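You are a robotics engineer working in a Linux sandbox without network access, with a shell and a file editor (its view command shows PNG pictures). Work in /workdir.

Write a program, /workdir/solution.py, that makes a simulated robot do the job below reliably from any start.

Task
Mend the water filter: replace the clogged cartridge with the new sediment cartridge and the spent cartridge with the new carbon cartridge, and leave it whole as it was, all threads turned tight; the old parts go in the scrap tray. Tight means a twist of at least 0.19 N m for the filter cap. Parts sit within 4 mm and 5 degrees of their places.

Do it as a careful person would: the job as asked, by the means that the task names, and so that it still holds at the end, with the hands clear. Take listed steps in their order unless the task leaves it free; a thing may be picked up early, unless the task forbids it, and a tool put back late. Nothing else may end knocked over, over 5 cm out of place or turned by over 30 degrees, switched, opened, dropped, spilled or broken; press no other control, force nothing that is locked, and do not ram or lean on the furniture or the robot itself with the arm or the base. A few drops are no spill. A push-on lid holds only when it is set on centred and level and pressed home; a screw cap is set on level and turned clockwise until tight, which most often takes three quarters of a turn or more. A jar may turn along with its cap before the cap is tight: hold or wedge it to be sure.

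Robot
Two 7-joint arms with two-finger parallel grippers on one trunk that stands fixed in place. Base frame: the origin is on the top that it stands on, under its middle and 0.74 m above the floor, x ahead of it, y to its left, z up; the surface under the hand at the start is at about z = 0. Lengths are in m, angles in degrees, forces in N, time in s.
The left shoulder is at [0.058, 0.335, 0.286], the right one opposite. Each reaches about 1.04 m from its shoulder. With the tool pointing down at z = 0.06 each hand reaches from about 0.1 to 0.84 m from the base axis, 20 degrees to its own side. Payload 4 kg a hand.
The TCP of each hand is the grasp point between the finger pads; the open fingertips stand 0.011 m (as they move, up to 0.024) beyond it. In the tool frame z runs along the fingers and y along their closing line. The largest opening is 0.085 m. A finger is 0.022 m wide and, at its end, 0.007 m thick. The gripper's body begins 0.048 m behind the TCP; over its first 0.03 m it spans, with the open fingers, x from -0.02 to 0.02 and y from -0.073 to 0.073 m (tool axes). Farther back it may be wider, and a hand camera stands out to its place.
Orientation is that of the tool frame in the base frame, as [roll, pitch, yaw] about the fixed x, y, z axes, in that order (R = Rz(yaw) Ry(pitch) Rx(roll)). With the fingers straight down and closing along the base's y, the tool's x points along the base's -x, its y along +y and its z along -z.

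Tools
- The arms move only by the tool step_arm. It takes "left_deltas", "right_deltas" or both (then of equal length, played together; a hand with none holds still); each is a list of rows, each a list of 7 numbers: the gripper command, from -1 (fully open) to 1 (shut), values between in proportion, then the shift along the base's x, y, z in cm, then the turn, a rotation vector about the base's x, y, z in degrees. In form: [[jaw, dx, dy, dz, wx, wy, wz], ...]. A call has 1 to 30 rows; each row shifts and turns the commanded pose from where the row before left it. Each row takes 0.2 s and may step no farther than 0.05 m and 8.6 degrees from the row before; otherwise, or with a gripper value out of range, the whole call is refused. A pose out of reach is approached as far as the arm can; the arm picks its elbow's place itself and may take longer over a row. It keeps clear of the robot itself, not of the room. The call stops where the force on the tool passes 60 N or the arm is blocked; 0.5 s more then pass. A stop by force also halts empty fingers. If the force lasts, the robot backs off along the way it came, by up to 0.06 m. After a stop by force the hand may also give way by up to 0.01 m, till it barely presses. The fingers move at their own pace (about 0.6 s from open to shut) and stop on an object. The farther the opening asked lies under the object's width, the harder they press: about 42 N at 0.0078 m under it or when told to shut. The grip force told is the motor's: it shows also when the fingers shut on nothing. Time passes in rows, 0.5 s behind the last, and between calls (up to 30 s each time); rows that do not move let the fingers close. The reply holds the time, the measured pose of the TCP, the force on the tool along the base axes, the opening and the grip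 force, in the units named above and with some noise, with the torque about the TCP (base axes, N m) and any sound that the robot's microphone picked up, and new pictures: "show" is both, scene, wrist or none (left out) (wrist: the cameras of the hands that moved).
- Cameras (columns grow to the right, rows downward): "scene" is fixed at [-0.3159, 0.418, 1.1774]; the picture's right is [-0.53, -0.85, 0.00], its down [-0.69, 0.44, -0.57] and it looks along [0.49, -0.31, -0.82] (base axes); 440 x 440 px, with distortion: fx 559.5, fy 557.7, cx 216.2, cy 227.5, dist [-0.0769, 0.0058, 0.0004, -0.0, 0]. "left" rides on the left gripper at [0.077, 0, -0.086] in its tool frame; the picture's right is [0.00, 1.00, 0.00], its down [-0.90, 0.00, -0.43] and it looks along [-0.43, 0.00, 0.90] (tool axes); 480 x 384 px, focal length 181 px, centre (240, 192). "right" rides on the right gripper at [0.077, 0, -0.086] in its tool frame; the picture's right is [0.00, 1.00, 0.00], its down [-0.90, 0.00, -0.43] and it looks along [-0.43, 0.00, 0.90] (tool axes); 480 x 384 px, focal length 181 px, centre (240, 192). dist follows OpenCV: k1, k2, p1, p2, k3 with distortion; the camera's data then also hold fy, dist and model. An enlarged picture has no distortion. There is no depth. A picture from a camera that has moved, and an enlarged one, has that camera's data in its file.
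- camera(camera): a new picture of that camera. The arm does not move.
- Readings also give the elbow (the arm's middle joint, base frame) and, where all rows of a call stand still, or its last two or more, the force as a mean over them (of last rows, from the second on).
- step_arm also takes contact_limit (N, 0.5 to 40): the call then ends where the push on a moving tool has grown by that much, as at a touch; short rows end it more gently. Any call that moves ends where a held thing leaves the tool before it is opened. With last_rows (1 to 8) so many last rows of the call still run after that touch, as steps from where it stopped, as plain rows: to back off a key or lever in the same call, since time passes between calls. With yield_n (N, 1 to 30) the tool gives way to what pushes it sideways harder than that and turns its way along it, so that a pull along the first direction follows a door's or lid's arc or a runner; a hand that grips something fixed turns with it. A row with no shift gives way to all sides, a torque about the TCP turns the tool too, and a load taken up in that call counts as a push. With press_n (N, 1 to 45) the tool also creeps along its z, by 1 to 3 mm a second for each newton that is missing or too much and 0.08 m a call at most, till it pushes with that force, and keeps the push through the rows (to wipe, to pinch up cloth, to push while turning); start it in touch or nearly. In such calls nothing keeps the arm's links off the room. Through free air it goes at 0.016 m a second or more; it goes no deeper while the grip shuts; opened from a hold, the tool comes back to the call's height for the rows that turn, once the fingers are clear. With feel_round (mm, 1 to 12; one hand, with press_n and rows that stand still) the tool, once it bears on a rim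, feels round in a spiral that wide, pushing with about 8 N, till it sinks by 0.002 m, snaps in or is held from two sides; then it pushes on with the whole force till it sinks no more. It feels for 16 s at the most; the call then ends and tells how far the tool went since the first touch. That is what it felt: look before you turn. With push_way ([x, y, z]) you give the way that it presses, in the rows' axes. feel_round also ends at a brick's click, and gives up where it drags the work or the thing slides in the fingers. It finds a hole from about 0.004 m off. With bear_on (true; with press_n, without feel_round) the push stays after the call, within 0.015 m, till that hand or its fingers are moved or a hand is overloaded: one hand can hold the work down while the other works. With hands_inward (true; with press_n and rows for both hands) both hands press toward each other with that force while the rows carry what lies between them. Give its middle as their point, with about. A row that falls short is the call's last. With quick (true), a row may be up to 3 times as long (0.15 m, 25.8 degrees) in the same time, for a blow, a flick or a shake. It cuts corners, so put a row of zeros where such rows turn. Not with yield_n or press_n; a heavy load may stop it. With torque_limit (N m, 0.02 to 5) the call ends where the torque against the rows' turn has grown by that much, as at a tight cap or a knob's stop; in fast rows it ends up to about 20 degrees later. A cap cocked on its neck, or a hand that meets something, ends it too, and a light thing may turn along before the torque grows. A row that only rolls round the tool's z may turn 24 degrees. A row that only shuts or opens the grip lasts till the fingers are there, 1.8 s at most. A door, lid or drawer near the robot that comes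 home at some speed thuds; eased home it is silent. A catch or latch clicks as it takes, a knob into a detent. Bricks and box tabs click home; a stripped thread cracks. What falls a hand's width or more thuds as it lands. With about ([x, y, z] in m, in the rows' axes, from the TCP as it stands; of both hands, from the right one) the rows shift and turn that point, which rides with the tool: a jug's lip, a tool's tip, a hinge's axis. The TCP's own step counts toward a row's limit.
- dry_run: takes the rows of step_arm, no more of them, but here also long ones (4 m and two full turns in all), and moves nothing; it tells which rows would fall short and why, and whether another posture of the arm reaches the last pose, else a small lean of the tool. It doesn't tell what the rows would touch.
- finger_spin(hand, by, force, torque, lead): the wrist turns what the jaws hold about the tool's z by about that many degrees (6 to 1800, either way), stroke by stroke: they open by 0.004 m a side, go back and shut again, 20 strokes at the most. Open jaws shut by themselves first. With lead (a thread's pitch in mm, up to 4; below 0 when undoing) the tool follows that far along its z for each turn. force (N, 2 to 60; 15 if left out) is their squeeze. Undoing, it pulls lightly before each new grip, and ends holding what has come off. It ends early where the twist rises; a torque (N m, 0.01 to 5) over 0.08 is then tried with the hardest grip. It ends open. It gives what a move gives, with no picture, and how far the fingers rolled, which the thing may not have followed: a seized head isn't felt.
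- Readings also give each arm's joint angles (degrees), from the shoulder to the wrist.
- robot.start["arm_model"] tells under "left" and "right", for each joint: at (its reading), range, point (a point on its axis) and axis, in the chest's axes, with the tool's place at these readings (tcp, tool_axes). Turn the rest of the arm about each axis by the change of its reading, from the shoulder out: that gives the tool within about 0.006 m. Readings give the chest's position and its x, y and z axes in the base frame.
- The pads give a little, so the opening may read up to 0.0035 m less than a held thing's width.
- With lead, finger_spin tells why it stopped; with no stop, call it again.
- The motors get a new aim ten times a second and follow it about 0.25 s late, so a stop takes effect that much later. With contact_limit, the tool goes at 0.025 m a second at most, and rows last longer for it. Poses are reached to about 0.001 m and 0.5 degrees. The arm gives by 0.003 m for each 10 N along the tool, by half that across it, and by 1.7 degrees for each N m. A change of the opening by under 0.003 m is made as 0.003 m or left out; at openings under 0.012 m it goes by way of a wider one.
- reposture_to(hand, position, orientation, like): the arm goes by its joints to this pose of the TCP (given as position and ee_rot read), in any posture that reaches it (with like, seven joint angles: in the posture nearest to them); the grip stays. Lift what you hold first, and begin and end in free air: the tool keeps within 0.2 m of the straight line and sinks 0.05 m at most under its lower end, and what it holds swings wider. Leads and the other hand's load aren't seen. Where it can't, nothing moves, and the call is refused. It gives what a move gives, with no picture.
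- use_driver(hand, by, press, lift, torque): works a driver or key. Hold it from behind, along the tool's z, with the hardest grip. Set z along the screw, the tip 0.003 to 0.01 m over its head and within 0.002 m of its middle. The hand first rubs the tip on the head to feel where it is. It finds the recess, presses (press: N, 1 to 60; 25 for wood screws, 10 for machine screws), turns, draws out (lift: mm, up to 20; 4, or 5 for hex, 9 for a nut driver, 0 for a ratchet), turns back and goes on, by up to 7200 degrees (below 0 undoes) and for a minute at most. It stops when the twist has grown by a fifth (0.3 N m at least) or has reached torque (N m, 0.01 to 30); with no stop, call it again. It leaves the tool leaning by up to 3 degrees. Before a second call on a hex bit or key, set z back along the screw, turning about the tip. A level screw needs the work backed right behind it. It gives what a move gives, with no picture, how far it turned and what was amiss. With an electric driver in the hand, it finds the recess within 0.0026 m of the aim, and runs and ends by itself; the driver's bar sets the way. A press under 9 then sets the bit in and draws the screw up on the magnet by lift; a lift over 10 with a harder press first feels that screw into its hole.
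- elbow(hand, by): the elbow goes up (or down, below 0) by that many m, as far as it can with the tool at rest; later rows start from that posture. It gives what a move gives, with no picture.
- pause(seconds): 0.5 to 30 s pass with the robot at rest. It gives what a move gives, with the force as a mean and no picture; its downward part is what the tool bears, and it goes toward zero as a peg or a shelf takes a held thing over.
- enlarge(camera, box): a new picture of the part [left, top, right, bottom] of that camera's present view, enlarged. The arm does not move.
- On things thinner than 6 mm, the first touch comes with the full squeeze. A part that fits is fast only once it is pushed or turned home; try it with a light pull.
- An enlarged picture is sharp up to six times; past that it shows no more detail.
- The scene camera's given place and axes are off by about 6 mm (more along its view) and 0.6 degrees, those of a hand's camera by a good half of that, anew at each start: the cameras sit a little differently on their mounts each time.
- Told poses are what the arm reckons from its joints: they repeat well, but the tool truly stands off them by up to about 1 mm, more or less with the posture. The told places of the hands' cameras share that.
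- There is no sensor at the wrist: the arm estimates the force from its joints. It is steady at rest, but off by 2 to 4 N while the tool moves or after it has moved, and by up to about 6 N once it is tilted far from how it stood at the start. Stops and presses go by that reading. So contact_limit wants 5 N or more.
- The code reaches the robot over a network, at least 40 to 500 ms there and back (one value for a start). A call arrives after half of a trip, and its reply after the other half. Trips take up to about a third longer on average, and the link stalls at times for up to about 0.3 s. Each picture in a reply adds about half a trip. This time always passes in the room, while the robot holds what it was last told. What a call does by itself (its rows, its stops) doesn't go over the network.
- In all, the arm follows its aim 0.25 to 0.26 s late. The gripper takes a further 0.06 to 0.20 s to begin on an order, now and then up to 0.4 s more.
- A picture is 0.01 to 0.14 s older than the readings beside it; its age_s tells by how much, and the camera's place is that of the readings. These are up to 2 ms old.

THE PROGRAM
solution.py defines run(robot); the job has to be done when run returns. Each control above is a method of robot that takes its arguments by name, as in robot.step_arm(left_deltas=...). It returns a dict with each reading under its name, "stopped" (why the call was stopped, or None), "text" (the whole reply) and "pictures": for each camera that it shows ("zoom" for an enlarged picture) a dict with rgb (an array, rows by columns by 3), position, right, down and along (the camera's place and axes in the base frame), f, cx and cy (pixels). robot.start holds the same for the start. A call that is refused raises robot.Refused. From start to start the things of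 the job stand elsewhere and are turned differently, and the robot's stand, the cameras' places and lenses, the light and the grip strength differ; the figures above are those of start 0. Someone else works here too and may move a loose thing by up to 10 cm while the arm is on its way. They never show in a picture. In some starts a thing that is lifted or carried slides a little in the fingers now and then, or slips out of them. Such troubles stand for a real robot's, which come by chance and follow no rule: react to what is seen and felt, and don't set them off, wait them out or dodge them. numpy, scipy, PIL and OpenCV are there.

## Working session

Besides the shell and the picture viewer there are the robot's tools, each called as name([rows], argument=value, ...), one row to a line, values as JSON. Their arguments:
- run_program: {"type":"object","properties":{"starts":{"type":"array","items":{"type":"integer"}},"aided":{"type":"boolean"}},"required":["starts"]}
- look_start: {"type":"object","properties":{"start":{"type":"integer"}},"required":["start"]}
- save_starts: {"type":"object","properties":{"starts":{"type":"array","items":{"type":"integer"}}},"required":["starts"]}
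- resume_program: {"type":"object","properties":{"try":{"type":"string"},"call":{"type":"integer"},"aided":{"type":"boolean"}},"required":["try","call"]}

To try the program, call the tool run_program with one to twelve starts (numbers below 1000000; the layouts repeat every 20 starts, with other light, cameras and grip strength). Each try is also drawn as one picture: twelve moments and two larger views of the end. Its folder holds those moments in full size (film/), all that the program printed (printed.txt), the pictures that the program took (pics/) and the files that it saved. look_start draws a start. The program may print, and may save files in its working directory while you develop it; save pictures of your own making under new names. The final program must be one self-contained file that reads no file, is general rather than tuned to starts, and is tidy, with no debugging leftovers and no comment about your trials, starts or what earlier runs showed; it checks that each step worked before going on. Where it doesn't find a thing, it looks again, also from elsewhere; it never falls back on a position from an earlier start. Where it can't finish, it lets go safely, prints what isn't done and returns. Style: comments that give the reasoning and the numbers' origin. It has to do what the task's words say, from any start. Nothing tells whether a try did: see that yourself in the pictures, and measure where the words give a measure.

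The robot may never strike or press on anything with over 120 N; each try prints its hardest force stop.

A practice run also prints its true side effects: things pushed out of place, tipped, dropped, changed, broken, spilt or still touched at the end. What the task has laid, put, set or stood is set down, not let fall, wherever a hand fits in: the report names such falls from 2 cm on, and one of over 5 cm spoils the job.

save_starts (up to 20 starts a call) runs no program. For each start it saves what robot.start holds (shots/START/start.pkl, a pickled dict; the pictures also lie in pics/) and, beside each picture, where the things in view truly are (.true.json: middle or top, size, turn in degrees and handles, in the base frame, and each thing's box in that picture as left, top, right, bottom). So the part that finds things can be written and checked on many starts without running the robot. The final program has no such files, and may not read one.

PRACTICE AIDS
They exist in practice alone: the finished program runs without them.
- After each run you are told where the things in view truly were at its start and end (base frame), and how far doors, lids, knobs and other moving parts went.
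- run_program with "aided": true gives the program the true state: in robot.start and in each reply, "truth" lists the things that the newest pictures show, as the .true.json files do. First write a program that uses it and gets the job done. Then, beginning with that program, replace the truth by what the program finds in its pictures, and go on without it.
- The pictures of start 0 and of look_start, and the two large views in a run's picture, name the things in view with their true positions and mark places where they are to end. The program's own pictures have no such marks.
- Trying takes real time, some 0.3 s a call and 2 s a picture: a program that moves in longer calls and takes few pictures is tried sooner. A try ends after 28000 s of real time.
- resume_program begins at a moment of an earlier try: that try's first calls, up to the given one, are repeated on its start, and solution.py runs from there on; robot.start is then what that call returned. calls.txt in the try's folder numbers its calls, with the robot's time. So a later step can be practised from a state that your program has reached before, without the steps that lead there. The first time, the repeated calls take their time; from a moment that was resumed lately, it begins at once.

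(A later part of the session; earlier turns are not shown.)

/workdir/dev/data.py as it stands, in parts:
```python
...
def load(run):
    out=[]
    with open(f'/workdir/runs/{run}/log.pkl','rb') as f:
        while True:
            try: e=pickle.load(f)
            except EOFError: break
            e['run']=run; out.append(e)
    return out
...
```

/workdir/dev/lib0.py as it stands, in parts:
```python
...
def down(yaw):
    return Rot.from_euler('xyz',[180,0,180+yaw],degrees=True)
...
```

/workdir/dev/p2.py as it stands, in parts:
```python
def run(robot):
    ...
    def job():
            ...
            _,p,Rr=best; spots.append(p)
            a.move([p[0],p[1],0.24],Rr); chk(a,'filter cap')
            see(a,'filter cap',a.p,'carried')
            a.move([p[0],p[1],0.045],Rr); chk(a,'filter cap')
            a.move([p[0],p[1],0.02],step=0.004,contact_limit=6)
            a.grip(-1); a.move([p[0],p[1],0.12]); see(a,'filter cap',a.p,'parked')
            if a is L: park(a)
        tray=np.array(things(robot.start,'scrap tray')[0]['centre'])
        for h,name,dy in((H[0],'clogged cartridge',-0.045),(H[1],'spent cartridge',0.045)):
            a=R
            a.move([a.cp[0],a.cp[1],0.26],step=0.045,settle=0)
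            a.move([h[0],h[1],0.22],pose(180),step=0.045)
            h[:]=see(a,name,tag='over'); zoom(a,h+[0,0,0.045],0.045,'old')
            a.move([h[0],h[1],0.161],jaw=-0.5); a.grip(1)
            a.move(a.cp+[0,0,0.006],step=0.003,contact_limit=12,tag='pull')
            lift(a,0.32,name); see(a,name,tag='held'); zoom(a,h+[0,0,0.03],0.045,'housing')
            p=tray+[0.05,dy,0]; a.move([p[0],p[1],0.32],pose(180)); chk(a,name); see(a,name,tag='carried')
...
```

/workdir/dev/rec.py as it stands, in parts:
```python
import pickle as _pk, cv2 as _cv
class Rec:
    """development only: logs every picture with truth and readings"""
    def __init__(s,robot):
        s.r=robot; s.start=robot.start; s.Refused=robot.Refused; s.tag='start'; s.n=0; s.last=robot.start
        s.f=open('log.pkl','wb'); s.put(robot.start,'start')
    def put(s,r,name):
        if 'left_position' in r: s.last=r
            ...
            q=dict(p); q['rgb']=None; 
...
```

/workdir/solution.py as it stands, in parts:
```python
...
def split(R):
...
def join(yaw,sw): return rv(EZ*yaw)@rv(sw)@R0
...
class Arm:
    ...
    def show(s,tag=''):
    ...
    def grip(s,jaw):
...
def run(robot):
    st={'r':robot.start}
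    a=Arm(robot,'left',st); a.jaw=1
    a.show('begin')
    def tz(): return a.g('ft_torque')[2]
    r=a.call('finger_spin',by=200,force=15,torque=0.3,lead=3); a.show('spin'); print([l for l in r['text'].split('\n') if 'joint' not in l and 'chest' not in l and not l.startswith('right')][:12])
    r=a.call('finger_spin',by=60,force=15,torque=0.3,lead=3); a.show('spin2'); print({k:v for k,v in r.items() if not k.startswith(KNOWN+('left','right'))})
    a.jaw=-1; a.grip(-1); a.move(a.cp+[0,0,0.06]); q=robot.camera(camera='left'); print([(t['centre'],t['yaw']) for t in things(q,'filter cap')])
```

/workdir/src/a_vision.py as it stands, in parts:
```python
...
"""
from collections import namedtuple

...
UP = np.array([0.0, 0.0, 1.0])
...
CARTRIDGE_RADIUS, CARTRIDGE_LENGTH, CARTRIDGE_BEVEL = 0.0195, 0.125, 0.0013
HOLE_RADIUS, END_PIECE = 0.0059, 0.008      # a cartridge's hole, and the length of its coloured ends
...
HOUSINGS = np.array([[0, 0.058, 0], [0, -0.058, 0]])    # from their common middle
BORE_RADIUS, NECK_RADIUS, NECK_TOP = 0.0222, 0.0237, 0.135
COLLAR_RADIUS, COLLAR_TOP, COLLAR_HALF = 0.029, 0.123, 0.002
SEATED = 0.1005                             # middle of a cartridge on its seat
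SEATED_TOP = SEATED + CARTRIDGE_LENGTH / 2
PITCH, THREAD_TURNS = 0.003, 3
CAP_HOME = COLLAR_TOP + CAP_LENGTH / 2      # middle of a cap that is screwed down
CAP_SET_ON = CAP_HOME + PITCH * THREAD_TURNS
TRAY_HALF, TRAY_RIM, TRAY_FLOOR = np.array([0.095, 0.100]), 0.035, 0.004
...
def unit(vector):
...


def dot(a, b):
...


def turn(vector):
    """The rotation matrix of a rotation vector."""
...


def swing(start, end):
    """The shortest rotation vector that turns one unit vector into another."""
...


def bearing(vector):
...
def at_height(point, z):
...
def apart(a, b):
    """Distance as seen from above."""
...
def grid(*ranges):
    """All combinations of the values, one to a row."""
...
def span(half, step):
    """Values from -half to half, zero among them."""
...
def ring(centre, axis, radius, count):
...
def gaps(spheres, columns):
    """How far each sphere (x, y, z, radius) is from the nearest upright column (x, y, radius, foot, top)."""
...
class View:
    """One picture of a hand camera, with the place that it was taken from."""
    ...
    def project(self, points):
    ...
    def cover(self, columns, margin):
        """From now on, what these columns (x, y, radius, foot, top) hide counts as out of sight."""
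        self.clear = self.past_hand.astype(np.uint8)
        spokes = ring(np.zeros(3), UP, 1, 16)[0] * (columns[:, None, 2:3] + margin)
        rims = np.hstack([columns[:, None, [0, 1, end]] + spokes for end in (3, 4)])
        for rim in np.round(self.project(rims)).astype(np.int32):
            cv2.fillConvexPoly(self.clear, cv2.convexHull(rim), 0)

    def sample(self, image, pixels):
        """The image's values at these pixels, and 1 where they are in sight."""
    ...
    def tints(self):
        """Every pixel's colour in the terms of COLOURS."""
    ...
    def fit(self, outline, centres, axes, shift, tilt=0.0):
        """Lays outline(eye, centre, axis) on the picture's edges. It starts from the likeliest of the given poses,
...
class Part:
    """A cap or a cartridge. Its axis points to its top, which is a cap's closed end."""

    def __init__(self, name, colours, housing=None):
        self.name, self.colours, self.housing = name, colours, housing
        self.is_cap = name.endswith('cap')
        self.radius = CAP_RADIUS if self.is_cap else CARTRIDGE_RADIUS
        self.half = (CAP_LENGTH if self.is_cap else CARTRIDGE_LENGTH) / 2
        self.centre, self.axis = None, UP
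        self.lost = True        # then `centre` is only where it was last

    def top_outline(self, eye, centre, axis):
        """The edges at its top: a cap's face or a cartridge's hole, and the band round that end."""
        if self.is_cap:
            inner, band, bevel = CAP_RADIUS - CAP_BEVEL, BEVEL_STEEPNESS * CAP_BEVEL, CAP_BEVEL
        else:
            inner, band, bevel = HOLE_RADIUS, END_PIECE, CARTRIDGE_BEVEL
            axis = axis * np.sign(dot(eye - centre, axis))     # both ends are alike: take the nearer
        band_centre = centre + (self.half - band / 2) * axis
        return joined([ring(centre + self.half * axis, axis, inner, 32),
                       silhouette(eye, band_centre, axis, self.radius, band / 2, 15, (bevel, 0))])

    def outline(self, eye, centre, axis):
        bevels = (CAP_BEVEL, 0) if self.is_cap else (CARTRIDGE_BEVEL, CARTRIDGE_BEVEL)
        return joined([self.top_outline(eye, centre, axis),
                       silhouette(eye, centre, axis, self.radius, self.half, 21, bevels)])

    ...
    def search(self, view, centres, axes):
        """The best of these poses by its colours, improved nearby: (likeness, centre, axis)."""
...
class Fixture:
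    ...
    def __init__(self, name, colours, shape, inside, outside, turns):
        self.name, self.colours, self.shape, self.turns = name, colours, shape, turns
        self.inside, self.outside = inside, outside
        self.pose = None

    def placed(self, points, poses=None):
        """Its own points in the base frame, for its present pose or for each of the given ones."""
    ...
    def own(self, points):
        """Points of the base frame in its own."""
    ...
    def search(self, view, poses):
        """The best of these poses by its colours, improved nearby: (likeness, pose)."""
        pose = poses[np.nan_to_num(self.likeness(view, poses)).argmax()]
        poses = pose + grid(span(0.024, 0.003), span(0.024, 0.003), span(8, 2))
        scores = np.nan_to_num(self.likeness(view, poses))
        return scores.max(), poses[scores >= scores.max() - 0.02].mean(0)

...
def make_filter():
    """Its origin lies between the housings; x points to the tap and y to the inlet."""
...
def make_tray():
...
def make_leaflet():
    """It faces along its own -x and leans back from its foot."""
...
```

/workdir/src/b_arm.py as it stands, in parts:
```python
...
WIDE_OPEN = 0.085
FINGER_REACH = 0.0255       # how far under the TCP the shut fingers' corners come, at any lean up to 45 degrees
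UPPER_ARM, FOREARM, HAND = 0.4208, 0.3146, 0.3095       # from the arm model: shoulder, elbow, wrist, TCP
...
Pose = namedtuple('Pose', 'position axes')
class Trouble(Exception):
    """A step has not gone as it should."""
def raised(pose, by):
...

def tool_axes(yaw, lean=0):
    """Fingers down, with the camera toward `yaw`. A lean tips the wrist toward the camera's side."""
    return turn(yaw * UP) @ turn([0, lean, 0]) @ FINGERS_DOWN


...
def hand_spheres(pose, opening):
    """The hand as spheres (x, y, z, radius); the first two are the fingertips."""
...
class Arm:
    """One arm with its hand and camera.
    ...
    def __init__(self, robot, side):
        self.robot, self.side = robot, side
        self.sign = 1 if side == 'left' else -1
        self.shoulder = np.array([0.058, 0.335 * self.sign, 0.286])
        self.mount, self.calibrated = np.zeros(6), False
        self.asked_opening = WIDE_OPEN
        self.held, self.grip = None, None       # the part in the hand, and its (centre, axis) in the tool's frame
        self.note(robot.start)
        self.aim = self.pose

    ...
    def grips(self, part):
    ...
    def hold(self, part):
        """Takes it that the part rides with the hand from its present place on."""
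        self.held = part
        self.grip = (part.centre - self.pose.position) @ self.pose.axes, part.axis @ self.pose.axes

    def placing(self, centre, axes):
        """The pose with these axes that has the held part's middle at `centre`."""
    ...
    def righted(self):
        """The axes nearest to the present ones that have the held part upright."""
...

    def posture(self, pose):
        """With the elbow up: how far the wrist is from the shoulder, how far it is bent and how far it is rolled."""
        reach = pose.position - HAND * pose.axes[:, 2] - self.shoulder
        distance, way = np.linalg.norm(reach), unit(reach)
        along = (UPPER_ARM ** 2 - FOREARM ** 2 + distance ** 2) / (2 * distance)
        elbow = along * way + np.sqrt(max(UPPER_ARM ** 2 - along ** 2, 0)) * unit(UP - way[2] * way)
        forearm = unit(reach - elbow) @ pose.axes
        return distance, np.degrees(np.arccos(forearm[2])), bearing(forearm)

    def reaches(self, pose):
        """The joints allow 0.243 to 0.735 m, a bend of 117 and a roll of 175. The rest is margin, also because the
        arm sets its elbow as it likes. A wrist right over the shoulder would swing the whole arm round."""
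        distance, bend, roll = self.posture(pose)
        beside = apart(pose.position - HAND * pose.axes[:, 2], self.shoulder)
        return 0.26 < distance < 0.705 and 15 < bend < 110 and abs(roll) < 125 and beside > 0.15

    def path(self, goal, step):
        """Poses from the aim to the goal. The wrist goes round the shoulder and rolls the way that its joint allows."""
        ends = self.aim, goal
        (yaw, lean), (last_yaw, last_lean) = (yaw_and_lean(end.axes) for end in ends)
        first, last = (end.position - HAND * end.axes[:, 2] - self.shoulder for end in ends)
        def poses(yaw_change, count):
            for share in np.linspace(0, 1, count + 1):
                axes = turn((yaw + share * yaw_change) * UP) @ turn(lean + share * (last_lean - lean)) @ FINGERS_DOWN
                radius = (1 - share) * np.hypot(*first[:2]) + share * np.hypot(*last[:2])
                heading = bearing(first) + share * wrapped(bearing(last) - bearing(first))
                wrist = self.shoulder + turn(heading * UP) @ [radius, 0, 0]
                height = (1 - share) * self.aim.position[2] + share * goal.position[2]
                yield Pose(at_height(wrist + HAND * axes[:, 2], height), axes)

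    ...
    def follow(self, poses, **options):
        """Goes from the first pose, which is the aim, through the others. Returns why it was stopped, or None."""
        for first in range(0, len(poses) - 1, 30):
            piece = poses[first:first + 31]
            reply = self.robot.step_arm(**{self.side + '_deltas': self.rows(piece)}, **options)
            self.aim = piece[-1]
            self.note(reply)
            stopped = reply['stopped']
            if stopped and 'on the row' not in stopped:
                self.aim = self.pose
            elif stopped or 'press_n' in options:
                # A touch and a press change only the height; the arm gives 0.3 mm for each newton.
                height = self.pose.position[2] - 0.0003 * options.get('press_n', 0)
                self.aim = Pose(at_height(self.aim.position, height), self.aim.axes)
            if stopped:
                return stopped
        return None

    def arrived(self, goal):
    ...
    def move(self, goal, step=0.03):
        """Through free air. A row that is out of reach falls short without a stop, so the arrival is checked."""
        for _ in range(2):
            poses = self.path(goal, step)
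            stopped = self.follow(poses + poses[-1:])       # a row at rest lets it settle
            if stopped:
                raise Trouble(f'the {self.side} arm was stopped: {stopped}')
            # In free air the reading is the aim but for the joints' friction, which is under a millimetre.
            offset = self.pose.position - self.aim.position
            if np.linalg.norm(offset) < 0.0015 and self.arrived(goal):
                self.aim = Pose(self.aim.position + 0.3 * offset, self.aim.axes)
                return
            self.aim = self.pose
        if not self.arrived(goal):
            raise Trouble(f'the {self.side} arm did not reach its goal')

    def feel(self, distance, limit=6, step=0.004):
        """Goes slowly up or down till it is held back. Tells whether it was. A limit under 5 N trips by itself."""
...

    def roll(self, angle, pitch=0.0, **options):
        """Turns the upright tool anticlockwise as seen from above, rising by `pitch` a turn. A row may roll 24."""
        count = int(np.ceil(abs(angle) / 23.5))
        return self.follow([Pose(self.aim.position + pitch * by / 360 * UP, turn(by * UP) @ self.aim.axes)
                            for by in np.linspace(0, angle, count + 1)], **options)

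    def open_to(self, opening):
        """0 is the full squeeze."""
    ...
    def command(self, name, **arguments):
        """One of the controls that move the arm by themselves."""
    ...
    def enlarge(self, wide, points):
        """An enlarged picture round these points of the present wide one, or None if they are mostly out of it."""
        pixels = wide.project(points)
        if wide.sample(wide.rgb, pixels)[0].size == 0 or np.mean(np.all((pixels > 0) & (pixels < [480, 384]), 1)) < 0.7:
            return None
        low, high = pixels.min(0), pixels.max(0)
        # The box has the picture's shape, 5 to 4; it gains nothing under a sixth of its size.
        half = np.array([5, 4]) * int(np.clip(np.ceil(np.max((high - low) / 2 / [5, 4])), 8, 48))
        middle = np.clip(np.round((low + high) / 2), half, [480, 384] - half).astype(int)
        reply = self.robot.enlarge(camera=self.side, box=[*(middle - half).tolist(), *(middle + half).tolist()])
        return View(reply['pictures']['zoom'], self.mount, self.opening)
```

View /tmp/a.png

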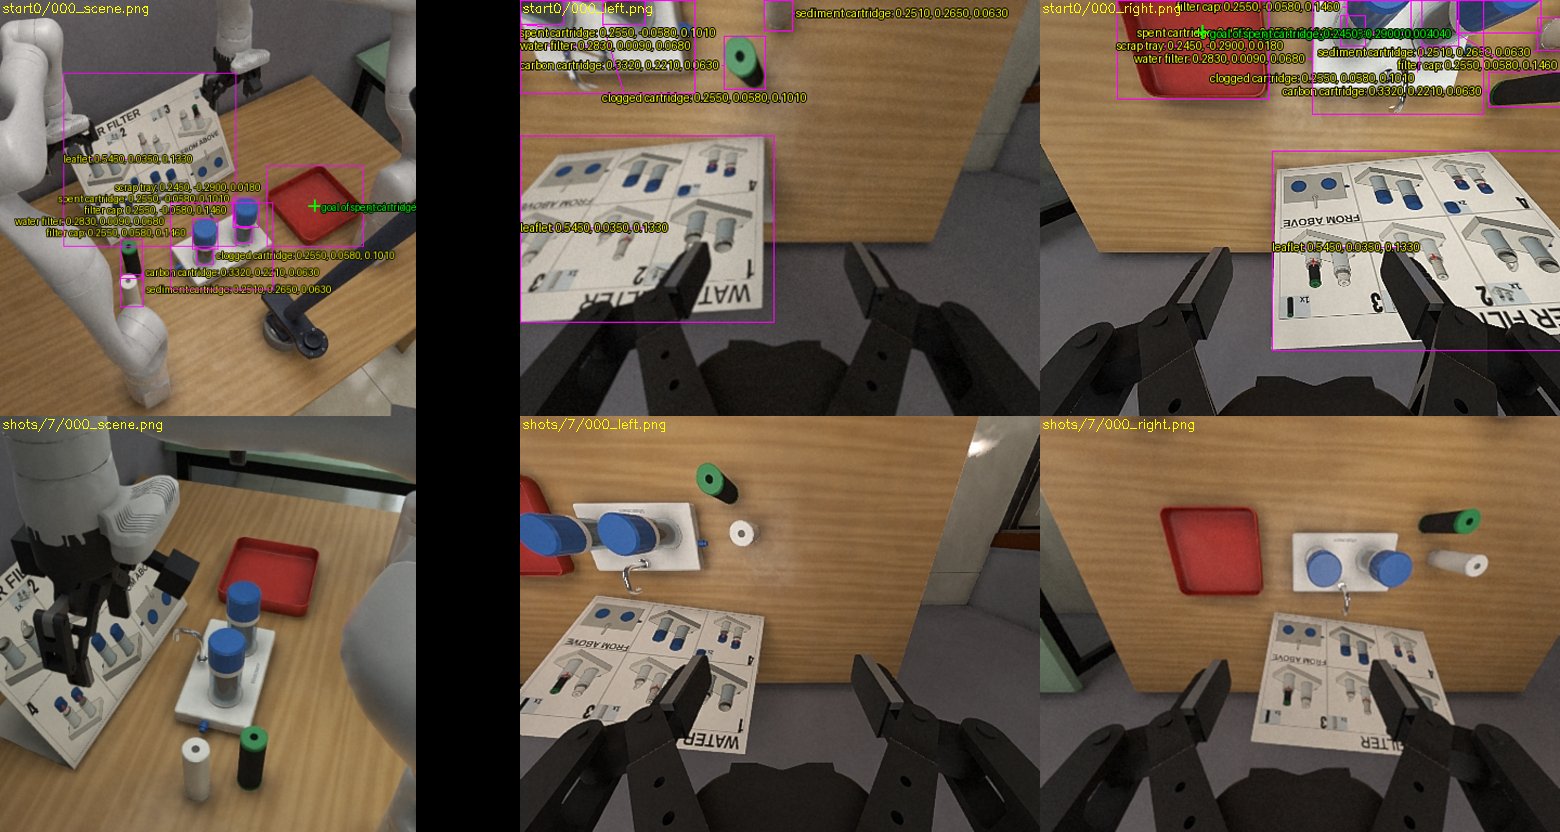

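```bash
cd /workdir && for f in tv1 tv2 tv3 tv4 tv6; do echo "#### $f"; cat dev/$f.py; done; python - <<'E'
import json,glob
for s in range(20):
    d={}
    for f in glob.glob(f'shots/{s}/pics/*.true.json'):
        j=json.load(open(f))
        L=j if isinstance(j,list) else j.get('things',j)
        for t in L:
            if 'centre' in t and t['name']!='filter cap': d[t['name']]=(t['centre'][:2],t.get('yaw'))
    print(s,{k[:4]:v for k,v in sorted(d.items()) if k[:4] in('carb','sedi','leaf','clog')})
E
```

```text
#### tv1
import sys,json,glob,pickle,time; sys.path[:0]=['src','dev']
from a_vision import *; from data import *
np.set_printoptions(precision=1,suppress=True,linewidth=170)
def truth(i):
    T={}
    for f in glob.glob(f'/workdir/shots/{i}/pics/*.true.json'):
        for t in json.load(open(f))['things']:
            if 'centre' in t: T[t['name']+(str(round(t['centre'][1],2)) if t['name']=='filter cap' else '')]=t
    return T
def cyl(cols,m=0.008): return [(np.array([x,y,t/2]),UP,r+m,t/2+m) for x,y,r,t in cols]
for i in range(20):
    s=pickle.load(open(f'shots/{i}/start.pkl','rb')); T=truth(i); o=[]; t0=time.time()
    V=[View(s['pictures'][c],np.zeros(6),0.085) for c in('left','right')]
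    F=[make_filter(),make_tray(),make_leaflet()]
    for f,n,off,yaws in zip(F,('water filter','scrap tray','leaflet'),([.028,.009],[0,0],[0,0]),(range(-90,90,10),range(-45,45,10),range(-40,41,10))):
        res=[f.search(v,grid(np.arange(.1,.8,.02),np.arange(-.6,.6,.02),yaws)) for v in V]
        sc,p=max(res,key=lambda r:r[0]); f.centre=at_height(p,0); f.yaw=p[2]
        o.append('%s %.2f %.2f %s %.0f'%(f.name[0],res[0][0],res[1][0],(p[:2]+off-T[n]['centre'][:2])*1000,p[2]-T[n]['yaw']-90))
    for v in V: v.cover(cyl(np.vstack([F[0].columns(),F[2].columns()])))
    for n,c in(('sediment cartridge',('white',)),('carbon cartridge',('black','green'))):
        P=Part(n,c); C=grid(np.arange(0,.75,.008),np.arange(-.6,.65,.008),[.0625])
        res=[P.search(v,C,np.tile(UP,(len(C),1))) for v in V]
        o.append(n[0]+' '+' '.join('%.2f/%.0f'%(r[0],apart(r[1],T[n]['centre'])*1000 if r[1] is not None else -1) for r in res))
    print(i,' | '.join(o),'%.1f'%(time.time()-t0))
#### tv2
import sys,json,glob,pickle,time; sys.path[:0]=['src','dev']
from a_vision import *; from data import *; from mont import mont
np.set_printoptions(precision=1,suppress=True,linewidth=170)
M=pickle.load(open('dev/mounts2.pkl','rb'))
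def view(e):
    m=M[e['run'],e['cam']].copy(); m[3:]=np.degrees(m[3:]); return View(pic(e),m,e['read'][e['cam']+'_opening'])
def draw(v,P,z=1):
    im=np.ascontiguousarray(v.picture['rgb'][...,::-1]); im[v.clear==0]//=2
    for p in v.project(P): cv2.circle(im,(int(p[0]*16),int(p[1]*16)),16,(0,255,0),-1,cv2.LINE_AA,4)
    return im
def plate(eye,mid,yaw,half,z):
    A=turn(UP*yaw); e=(eye-mid)@A-[PLATE_AHEAD,0,0]; C=[]
    for k in(0,1):
        for s in(1,-1):
            if s*e[k]<half[k]-0.005:
                P=np.zeros((15,3)); P[:,k]=s*half[k]; P[:,1-k]=np.linspace(-1,1,15)*(half[1-k]-.012); P[:,2]=z
                C.append(((P+[PLATE_AHEAD,0,0])@A.T+mid,np.tile(A[:,1-k],(15,1))))
    return joined(C)
if __name__=='__main__':
  for i in range(1,7):
    D=load(f'010_start{i}'); c=things(D[0],'water filter') or things(D[1],'water filter'); mid=np.array([c[0]['centre'][0]-.028,c[0]['centre'][1]-.009,0])
    V=[view(e) for e in D if not e['zoom'] and e['tag'].startswith('calib')]
    def ol(v,x):
        return plate(v.eye,mid+[x[0],x[1],0],0,PLATE_HALF,PLATE_TOP)
    sides={}
    def ol(v,x):
        P,T=plate(v.eye,mid,0,PLATE_HALF,PLATE_TOP); q=P-mid-[PLATE_AHEAD,0,0]; k=np.abs(T[:,0])<.5
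        return P+[x[0],x[1],x[4]]+np.where(k[:,None],np.sign(q)*[x[2],0,0],np.sign(q)*[0,x[3],0]),T
    print(i,*[np.array(a)*b for a,b in zip(fit_edges(V,ol,[.003]*5,.004),(1000,100))])
#### tv3
import sys; sys.path[:0]=['src','dev']
from tv2 import *
def mouth(eye,c):
    return joined([ring(at_height(c,NECK_TOP),UP,BORE_RADIUS,32),ring(at_height(c,NECK_TOP),UP,NECK_RADIUS,32),silhouette(eye,at_height(c,COLLAR_TOP-.002),UP,COLLAR_RADIUS,0.002,17)])
def near_truth(D,k,names,ref):
    for j in(k-1,k-2,k+1,k-3,k+2):
        if j<len(D) and D[j]['truth'] and not D[j]['zoom']:
            ts=[t for n in names for t in things(D[j],n)]
            if ts: return min(ts,key=lambda t:np.linalg.norm(np.array(t['centre'])-ref))
CN=[n+' cartridge' for n in('sediment','carbon','clogged','spent')]
rng=np.random.default_rng(0); ims=[]
if __name__=='__main__':
  for i in range(1,7):
    D=load(f'010_start{i}'); c=things(D[0],'water filter') or things(D[1],'water filter'); mid=np.array([c[0]['centre'][0]-.028,c[0]['centre'][1]-.009,0]).round(3)
    for k,e in enumerate(D):
        if e['tag'] not in('housing','mouth','old','inserted','capover'): continue
        if i in(2,3) and k>24: continue
        v=view(e); p=np.array(e['read'][e['cam']+'_position']); h=min((mid+[0,s*.058,0] for s in(1,-1)),key=lambda h:apart(h,p))
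        cov=[]
        if e['tag'] in('housing','mouth'): cov=[(p-[0,0,.06],UP,.021,.064)]
        elif e['tag']=='capover': cov=[(p-[0,0,.006],UP,.031,.025),(at_height(h,.15),UP,.021,.015)]
        else: cov=[(at_height(h,.15),UP,.021,.015)]
        v.cover(cov); out=[]
        for t in range(3):
            g=h+[*rng.uniform(-.005,.005,2),0]; C=g+grid(span(.008,.001),span(.008,.001),[0])
            pts=[mouth(v.eye,c) for c in C]; sc=v.contrast(np.array([q[0] for q in pts]),np.array([q[1] for q in pts]),0.0005); c0=C[sc.argmax()]
            x,q=fit_edges([v],lambda _,x:mouth(v.eye,c0+[*x,0]),[.002,.002],.001); c1=c0+[*x,0]
            out.append('%s %s %.2f'%((c0-h)[:2]*1000,(c1-h)[:2]*1000,q))
        print(i,e['tag'],e['cam'][0],' | '.join(out))
        if i in(1,6) : ims.append(draw(v,mouth(v.eye,c1)[0]))
  mont(ims,5,384)
#### tv4
import sys; sys.path[:0]=['src','dev']
from tv3 import *
ims=[]
for i in range(1,7):
    D=load(f'010_start{i}')
    for k,e in enumerate(D):
        tag=e['tag']
        if tag not in('calibzoom','heldcap','old','new','heldnew','inserted','capontable','capover','closed'): continue
        if i in(2,3) and k>24: continue
        if tag=='calibzoom' and k%3: continue
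        v=view(e); p=np.array(e['read'][e['cam']+'_position']); iscap='cap' in tag or tag in('calibzoom','closed')
        P=Part('cap' if iscap else 'x',()); t=near_truth(D,k,['filter cap'] if iscap else CN,p-[0,0,.06]); c=np.array(t['centre'])
        held=tag in('heldcap','heldnew','capover')
        housed=tag in('old','inserted')
        g=c+[*rng.uniform(-.004,.004,2),rng.uniform(-.002,.002)]
        if held:
            g=c+[*rng.uniform(-.001,.001,2),rng.uniform(-.008,.008)]
            R=Rotation.from_euler('xyz',e['read'][e['cam']+'_ee_rot'],degrees=True).as_matrix()
            G=grid(span(.012,.0015),span(.003,.0015),span(9,1.5)); A=turn(G[:,2:]*R[:,1])@UP; C=p+(turn(G[:,2:]*R[:,1])@(g-p))+G[:,:1]*A+G[:,1:2]*R[:,0]
            q,c1,a1=P.measure(v,C,A,[.002,.002,.002],2)
        else:
            C=g+grid(span(.006,.001),span(.006,.001),[0]); q,c1,a1=P.measure(v,C,np.tile(UP,(len(C),1)),[.002,.002,.003],.05,housed)
        print(i,tag,e['cam'][0],(c1-c)*1000,swing(UP,a1)[:2] if held else '','%.2f'%q,t['tilt'] or '')
        if q<.72 or np.linalg.norm(c1-c)>.004: ims.append(draw(v,P.outline(v.eye,c1,a1,housed)[0]))
ims and mont(ims,4,480)
#### tv6
import sys; sys.path[:0]=['src','dev']
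from tv3 import *
np.set_printoptions(precision=2)
def cap(eye,c,R,br,ba,lo,hi,Rb):
    across=(eye-c)*[1,1,0]; n=unit(across); g=np.arccos(R/np.linalg.norm(across)); sh=np.linspace(-.92,.92,25)[:,None]
    far=np.pi+sh*(np.pi-g); o,t=circle(c+(hi-ba)*UP,UP,n,R,far); i,_=circle(c+hi*UP,UP,n,R-br,far)
    sp=(o-c)*[1,1,0]/R; seen=np.sum((sp*ba+UP*br)*(eye-o),-1,keepdims=True)>0
    return joined([(np.where(seen,o,i),t),circle(c+lo*UP,UP,n,Rb,sh*g),circle(c+(hi-ba)*UP,UP,n,R,sh[::2]*g),circle(c+hi*UP,UP,n,R-br,sh[::2]*g)])
X=[]
for i in range(1,7):
  D=load(f'010_start{i}')
  for cam in('left','right'):
    E=[e for e in D if e['tag']=='calibzoom' and e['cam']==cam]
    k=D.index(E[0]); c0=np.array(min(things(D[k-1],'filter cap'),key=lambda t:abs(t['centre'][1]-E[0]['read'][cam+'_position'][1]))['centre'])
    h=[e for e in D if e['tag']=='heldcap' and e['cam']==cam][0]; p=np.array(h['read'][cam+'_position'])
    ch=np.array(near_truth(D,D.index(h),['filter cap'],p)['centre'])
    V=[view(e) for e in E+[h]]; m0=M[E[0]['run'],cam]*[1,1,1,57.3,57.3,57.3]
    def ol(v,x):
        v.remount(m0+x[:6]); c=ch+x[8:11] if v is V[3] else c0+[*x[6:8],0]
        return cap(v.eye,c,.029,.003+x[11],.003+x[12],-.023+x[13],.023,.029+x[14])
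    x,q=fit_edges(V,ol,[.002]*3+[.3]*3+[.002]*2+[.001]*3+[.001]*4,.0012); X.append(x[11:])
    print(i,cam[0],x[:3]*1000,x[3:6],x[6:8]*1000,x[8:11]*1000,x[11:]*1000,'%.2f'%q)
print(np.median(X,0)*1000)
0 {'carb': ([0.332, 0.221], 120.0), 'clog': ([0.255, 0.058], -90.0), 'leaf': ([0.545, 0.035], -85.0), 'sedi': ([0.251, 0.265], 91.0)}
1 {'carb': ([0.59, 0.193], 39.0), 'clog': ([0.355, 0.008], -90.0), 'leaf': ([0.588, -0.146], -90.0), 'sedi': ([0.237, 0.006], -35.0)}
2 {'carb': ([0.34, 0.276], 113.0), 'clog': ([0.305, 0.108], -90.0), 'leaf': ([0.597, 0.15], -90.0), 'sedi': ([0.172, 0.135], 153.0)}
3 {'carb': ([0.334, 0.245], 86.0), 'clog': ([0.305, 0.108], -90.0), 'leaf': ([0.582, 0.057], -98.0), 'sedi': ([0.195, 0.134], -111.0)}
4 {'carb': ([0.139, 0.006], 102.0), 'clog': ([0.255, 0.008], -90.0), 'leaf': ([0.517, -0.089], -92.0), 'sedi': ([0.137, 0.199], 95.0)}
5 {'carb': ([0.218, 0.269], 137.0), 'clog': ([0.255, 0.058], -90.0), 'leaf': ([0.534, -0.041], -99.0), 'sedi': ([0.393, 0.311], 78.0)}
6 {'carb': ([0.348, 0.16], 59.0), 'clog': ([0.305, 0.008], -90.0), 'leaf': ([0.582, -0.045], -96.0), 'sedi': ([0.193, 0.145], -26.0)}
7 {'carb': ([0.282, 0.237], -127.0), 'clog': ([0.355, 0.108], -90.0), 'leaf': ([0.619, 0.077], -98.0), 'sedi': ([0.355, 0.278], 58.0)}
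8 {'carb': ([0.191, 0.275], -90.0), 'clog': ([0.355, 0.058], -90.0), 'leaf': ([0.625, 0.13], -100.0), 'sedi': ([0.235, 0.088], 22.0)}
9 {'carb': ([0.118, 0.112], -140.0), 'clog': ([0.305, 0.108], -90.0), 'leaf': ([0.56, 0.031], -82.0), 'sedi': ([0.251, 0.253], 156.0)}
10 {'carb': ([0.466, 0.167], -24.0), 'clog': ([0.355, -0.042], -90.0), 'leaf': ([0.647, -0.034], -91.0), 'sedi': ([0.21, -0.026], 138.0)}
11 {'carb': ([0.254, 0.234], 154.0), 'clog': ([0.355, 0.058], -90.0), 'leaf': ([0.659, 0.063], -92.0), 'sedi': ([0.424, 0.225], -40.0)}
12 {'carb': ([0.352, 0.245], 42.0), 'clog': ([0.305, 0.108], -90.0), 'leaf': ([0.562, 0.109], -100.0), 'sedi': ([0.087, 0.223], -79.0)}
13 {'carb': ([0.393, 0.255], 67.0), 'clog': ([0.355, 0.058], -90.0), 'leaf': ([0.631, -0.083], -82.0), 'sedi': ([0.222, 0.069], -132.0)}
14 {'carb': ([0.062, 0.133], 56.0), 'clog': ([0.305, 0.008], -90.0), 'leaf': ([0.586, -0.156], -98.0), 'sedi': ([0.45, 0.128], -104.0)}
15 {'carb': ([0.175, 0.08], -117.0), 'clog': ([0.305, 0.108], -90.0), 'leaf': ([0.551, 0.076], -86.0), 'sedi': ([0.206, 0.263], -102.0)}
16 {'carb': ([0.273, 0.315], -23.0), 'clog': ([0.305, 0.108], -90.0), 'leaf': ([0.563, 0.116], -97.0), 'sedi': ([0.31, 0.449], 129.0)}
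17 {'carb': ([0.147, 0.102], 160.0), 'clog': ([0.305, 0.108], -90.0), 'leaf': ([0.612, 0.023], -91.0), 'sedi': ([0.183, 0.26], 72.0)}
18 {'carb': ([0.28, 0.289], 15.0), 'clog': ([0.255, 0.158], -90.0), 'leaf': ([0.482, -0.003], -90.0), 'sedi': ([0.231, 0.421], 142.0)}
19 {'carb': ([0.178, 0.143], 37.0), 'clog': ([0.355, -0.042], -90.0), 'leaf': ([0.654, -0.061], -91.0), 'sedi': ([0.321, 0.14], -114.0)}
```

```bash
cd /workdir && python - <<'E'
import re
p='src/a_vision.py'; s=open(p).read()
s=s.replace('''        spokes = ring(np.zeros(3), UP, 1, 16)[0] * (columns[:, None, 2:3] + margin)
''','''        columns = np.minimum(columns, [np.inf] * 4 + [self.eye[2] - 0.03])     # nothing higher is in the picture
        spokes = ring(np.zeros(3), UP, 1, 16)[0] * (columns[:, None, 2:3] + margin)
''')
s=s.replace('''    def __init__(self, name, colours, housing=None):
        self.name, self.colours, self.housing = name, colours, housing
''','''    def __init__(self, name, colours):
        self.name, self.colours = name, colours
''')
s=s.replace('''        self.centre, self.axis = None, UP
        self.lost = True        # then `centre` is only where it was last
''','''        self.centre, self.axis = None, UP
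        self.housing = None     # the number of the housing that it is in or on
        self.lost = True        # then its place is only a guess

    @property
    def upright(self):
        return self.axis[2] > 0.9

    def nearby(self, reach, step):
        """Poses round its own, as (centres, axes)."""
        steps = grid(span(reach, step), span(reach, step), [0] if self.upright else span(12, 3))
        return self.centre + steps * [1, 1, 0], turn(steps * UP) @ self.axis

    def surround(self, margin):
        """Points round it; of a cartridge in a housing only round the end that stands out."""
        ends = (self.half, -self.half if self.is_cap or self.housing is None else self.half - END_PIECE)
        return np.vstack([ring(self.centre + end * self.axis, self.axis, self.radius + margin, 12)[0] for end in ends])
''')
s=s.replace('''        self.pose = None

    def placed''','''        self.pose, self.lost = None, True

    def placed''')
s=s.replace('''        pose = poses[np.nan_to_num(self.likeness(view, poses)).argmax()]
''','''        likely = view.share(self.colours, self.placed(self.inside[::5], poses))[0] > 0.5
        if not likely.any():
            return 0, poses[0]
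        pose = poses[likely][np.nan_to_num(self.likeness(view, poses[likely])).argmax()]
''')
open(p,'w').write(s)

p='src/b_arm.py'; s=open(p).read()
s=s.replace('''        self.mount, self.calibrated = np.zeros(6), False
''','''        self.mount = np.zeros(6)                # how its camera is off the place that is told
        self.parked = False
''')
s=s.replace('''def tool_axes(''','''def level_with(pose, height):
    return Pose(at_height(pose.position, height), pose.axes)


def tool_axes(''')
s=s.replace('''        """Takes it that the part rides with the hand from its present place on."""
        self.held = part
        self.grip = (part.centre - self.pose.position) @ self.pose.axes, part.axis @ self.pose.axes
''','''        """Takes it that the part rides with the hand from its present place on. The jaws centre it between them."""
        self.held, part.housing = part, None
        centre, axis = np.array([part.centre - self.pose.position, part.axis]) @ self.pose.axes * [1, 0, 1]
        self.grip = centre, unit(axis)

    def spheres(self, pose):
        """The room that the hand and its load take at a pose."""
        spheres = hand_spheres(pose, self.opening)
        if not self.held:
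            return spheres
        spine = self.grip[0] + np.outer(np.linspace(-1, 1, 5) * (self.held.half - 0.01), self.grip[1])
        return np.vstack([spheres, np.column_stack([pose.position + spine @ pose.axes.T, [self.held.radius] * 5])])
''')
s=s.replace('''    def posture(self, pose):''','''    def heading(self, point):
        """The yaw at which the wrist's last joint is in the middle of its range over this point."""
        return bearing(point - self.shoulder)

    def posture(self, pose):''')
s=s.replace('''        arm sets its elbow as it likes. A wrist right over the shoulder would swing the whole arm round."""
        distance, bend, roll = self.posture(pose)
        beside = apart(pose.position - HAND * pose.axes[:, 2], self.shoulder)
        return 0.26 < distance < 0.705 and 15 < bend < 110 and abs(roll) < 125 and beside > 0.15

    def path(self, goal, step):
        """Poses from the aim to the goal. The wrist goes round the shoulder and rolls the way that its joint allows."""
        ends = self.aim, goal
''','''        arm sets its elbow as it likes. A wrist right over the shoulder would swing the whole arm round, and one
        more than 0.2 m over the middle would meet the other arm."""
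        distance, bend, roll = self.posture(pose)
        wrist = pose.position - HAND * pose.axes[:, 2]
        return (0.26 < distance < 0.705 and 15 < bend < 110 and abs(roll) < 125
                and apart(wrist, self.shoulder) > 0.15 and self.sign * wrist[1] > -0.2)

    def path(self, start, goal, step):
        """Poses from start to goal. The wrist goes round the shoulder and rolls the way that its joint allows."""
        ends = start, goal
''')
s=s.replace("height = (1 - share) * self.aim.position[2] + share * goal.position[2]","height = (1 - share) * start.position[2] + share * goal.position[2]")
s=s.replace('''        for _ in range(2):
            poses = self.path(goal, step)
''','''        if np.allclose(self.aim.position, goal.position, atol=3e-4) and np.allclose(self.aim.axes, goal.axes, atol=3e-3):
            return
        for _ in range(2):
            poses = self.path(self.aim, goal, step)
''')
s=s.replace('''                self.aim = Pose(self.aim.position + 0.3 * offset, self.aim.axes)
                return
''','''                return
''')
s=s.replace('''            offset = self.pose.position - self.aim.position
            if np.linalg.norm(offset) < 0.0015 and self.arrived(goal):
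''','''            if np.linalg.norm(self.pose.position - goal.position) < 0.0015 and self.arrived(goal):
''')
s=s.replace('''    def roll(self, angle, pitch=0.0, **options):
        """Turns the upright tool anticlockwise as seen from above, rising by `pitch` a turn. A row may roll 24."""
        count = int(np.ceil(abs(angle) / 23.5))
        return self.follow([Pose(self.aim.position + pitch * by / 360 * UP, turn(by * UP) @ self.aim.axes)
                            for by in np.linspace(0, angle, count + 1)], **options)
''','''    def roll(self, angle, rise=0.0, **options):
        """Turns the upright tool anticlockwise as seen from above. A row may roll 24 degrees."""
        count = int(np.ceil(abs(angle) / 23.5))
        return self.follow([Pose(self.aim.position + share * rise * UP, turn(share * angle * UP) @ self.aim.axes)
                            for share in np.linspace(0, 1, count + 1)], **options)
''')
s=s.replace("if wide.sample(wide.rgb, pixels)[0].size == 0 or np.mean(","if np.mean(")
s=s.replace('''        """An enlarged picture round these points of the present wide one, or None if they are mostly out of it."""
        pixels = wide.project(points)
        if np.mean(np.all((pixels > 0) & (pixels < [480, 384]), 1)) < 0.7:
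            return None
''','''        """An enlarged picture round these points of the present wide one."""
        pixels = wide.project(points)
''')
s=s.replace("self.aim = Pose(at_height(self.aim.position, height), self.aim.axes)","self.aim = level_with(self.aim, height)")
s=s.replace('''        """Goes from the first pose, which is the aim, through the others. Returns why it was stopped, or None."""
''','''        """Goes from the first pose, which is the aim, through the others. Returns why it was stopped, or None."""
        self.parked = False
''')
open(p,'w').write(s)
E
cat > src/c_bench.py <<'E'
# ------------------------------------------------------------------------------------------------------------- bench

# The robot's fixed parts as columns: the two shoulders, the mast and its foot.
ROBOT = np.array([[0.06, 0.33, 0.06, 0, 0.35], [0.06, -0.33, 0.06, 0, 0.35], [0, 0, 0.035, 0, 1], [0, 0, 0.07, 0, 0.1]])
MOVED = 0.13        # somebody may move a thing by 0.1 m; the rest is for the error of its last place


def table(step):
    """Points all over the table, as far as the arms reach."""
    return grid(np.arange(0, 0.8, step), span(0.7, step), [0])


def disc(centre, radius):
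    return np.vstack([ring(centre, UP, share * radius, 12)[0] for share in (0.3, 0.65, 1)])


class Bench:
    """What stands where, as the pictures have shown it."""

    def __init__(self):
        self.filter, self.tray, self.leaflet = self.fixtures = [make_filter(), make_tray(), make_leaflet()]
        self.caps = [Part('first cap', ('blue',)), Part('second cap', ('blue',))]
        self.old = [Part('clogged cartridge', ('brown',)), Part('spent cartridge', ('grey', 'olive'))]
        self.new = [Part('sediment cartridge', ('white',)), Part('carbon cartridge', ('black', 'green'))]
        self.parts = self.caps + self.old + self.new
        # The caps and old cartridges are found with the filter. Which old one is which shows once it is open.
        for housing, (cap, old) in enumerate(zip(self.caps, self.old)):
            for part, height in ((cap, CAP_HOME), (old, SEATED)):
                part.housing, part.centre, part.lost = housing, height * UP, False
        self.cells = table(0.02)
        self.bare = np.zeros(len(self.cells), bool)     # the cells where wood was seen last

    def housing(self, number):
        return self.filter.placed(HOUSINGS)[number]

    def move_filter(self, pose):
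        self.filter.pose, self.filter.lost = pose, False
        for part in self.parts:
            if part.housing is not None:
                part.centre = at_height(self.housing(part.housing), part.centre[2])

    def fix_housing(self, number, place):
        """One housing has been measured; the filter then points from there to where the other was."""
        housings = self.filter.placed(HOUSINGS)
        housings[number] = at_height(place, 0)
        yaw = bearing(housings[0] - housings[1]) - 90
        self.move_filter(at_height(housings[number] - turn(yaw * UP) @ HOUSINGS[number], yaw))

    def guess_fall(self, part):
        """What slips out right over a housing has most likely dropped onto its seat there."""
        for number in (0, 1):
            taken = any(other.housing == number and other.is_cap == part.is_cap for other in self.parts)
            if not taken and apart(part.centre, self.housing(number)) < 0.008:
                part.housing, part.axis = number, UP
                part.centre = at_height(self.housing(number), CAP_SET_ON if part.is_cap else SEATED)

    def in_tray(self, points):
        return np.all(np.abs(self.tray.own(points)[..., :2]) < TRAY_HALF - 0.015, -1) & (not self.tray.lost)

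    def columns(self, without=None):
        """The room that the known things take, the robot aside."""
        things = self.fixtures + [part for part in self.parts if part.housing is None]
        return np.vstack([np.empty((0, 5))] + [it.columns() for it in things if not it.lost and it is not without])

    def free_places(self, part, near):
        """Places on bare table where a hand has room round the part, the nearest first."""
        places = self.cells[np.argsort(apart(self.cells, near))]
        places = places[self.bare[np.argsort(apart(self.cells, near))]]
        # Besides the room for the fingers, 5 cm to anything that is not wood keeps it off the table's edge.
        places = places[apart(places[:, None], self.cells[~self.bare]).min(1) > 0.05]
        spheres = np.column_stack([places, np.full(len(places), part.radius)])
        return places[gaps(spheres, np.vstack([self.columns(part), ROBOT])) > 0.06]

    def tray_places(self, part):
        """Places on the tray's floor, halfway to its rim, that are clear of what is in it."""
        places = self.tray.placed(np.array([[0, -0.045, 0], [0, 0.045, 0], [0.045, 0, 0], [-0.045, 0, 0]]))
        spheres = np.column_stack([places, np.full(len(places), part.radius)])
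        return places[gaps(spheres, self.columns(part)) > 0.012] + TRAY_FLOOR * UP

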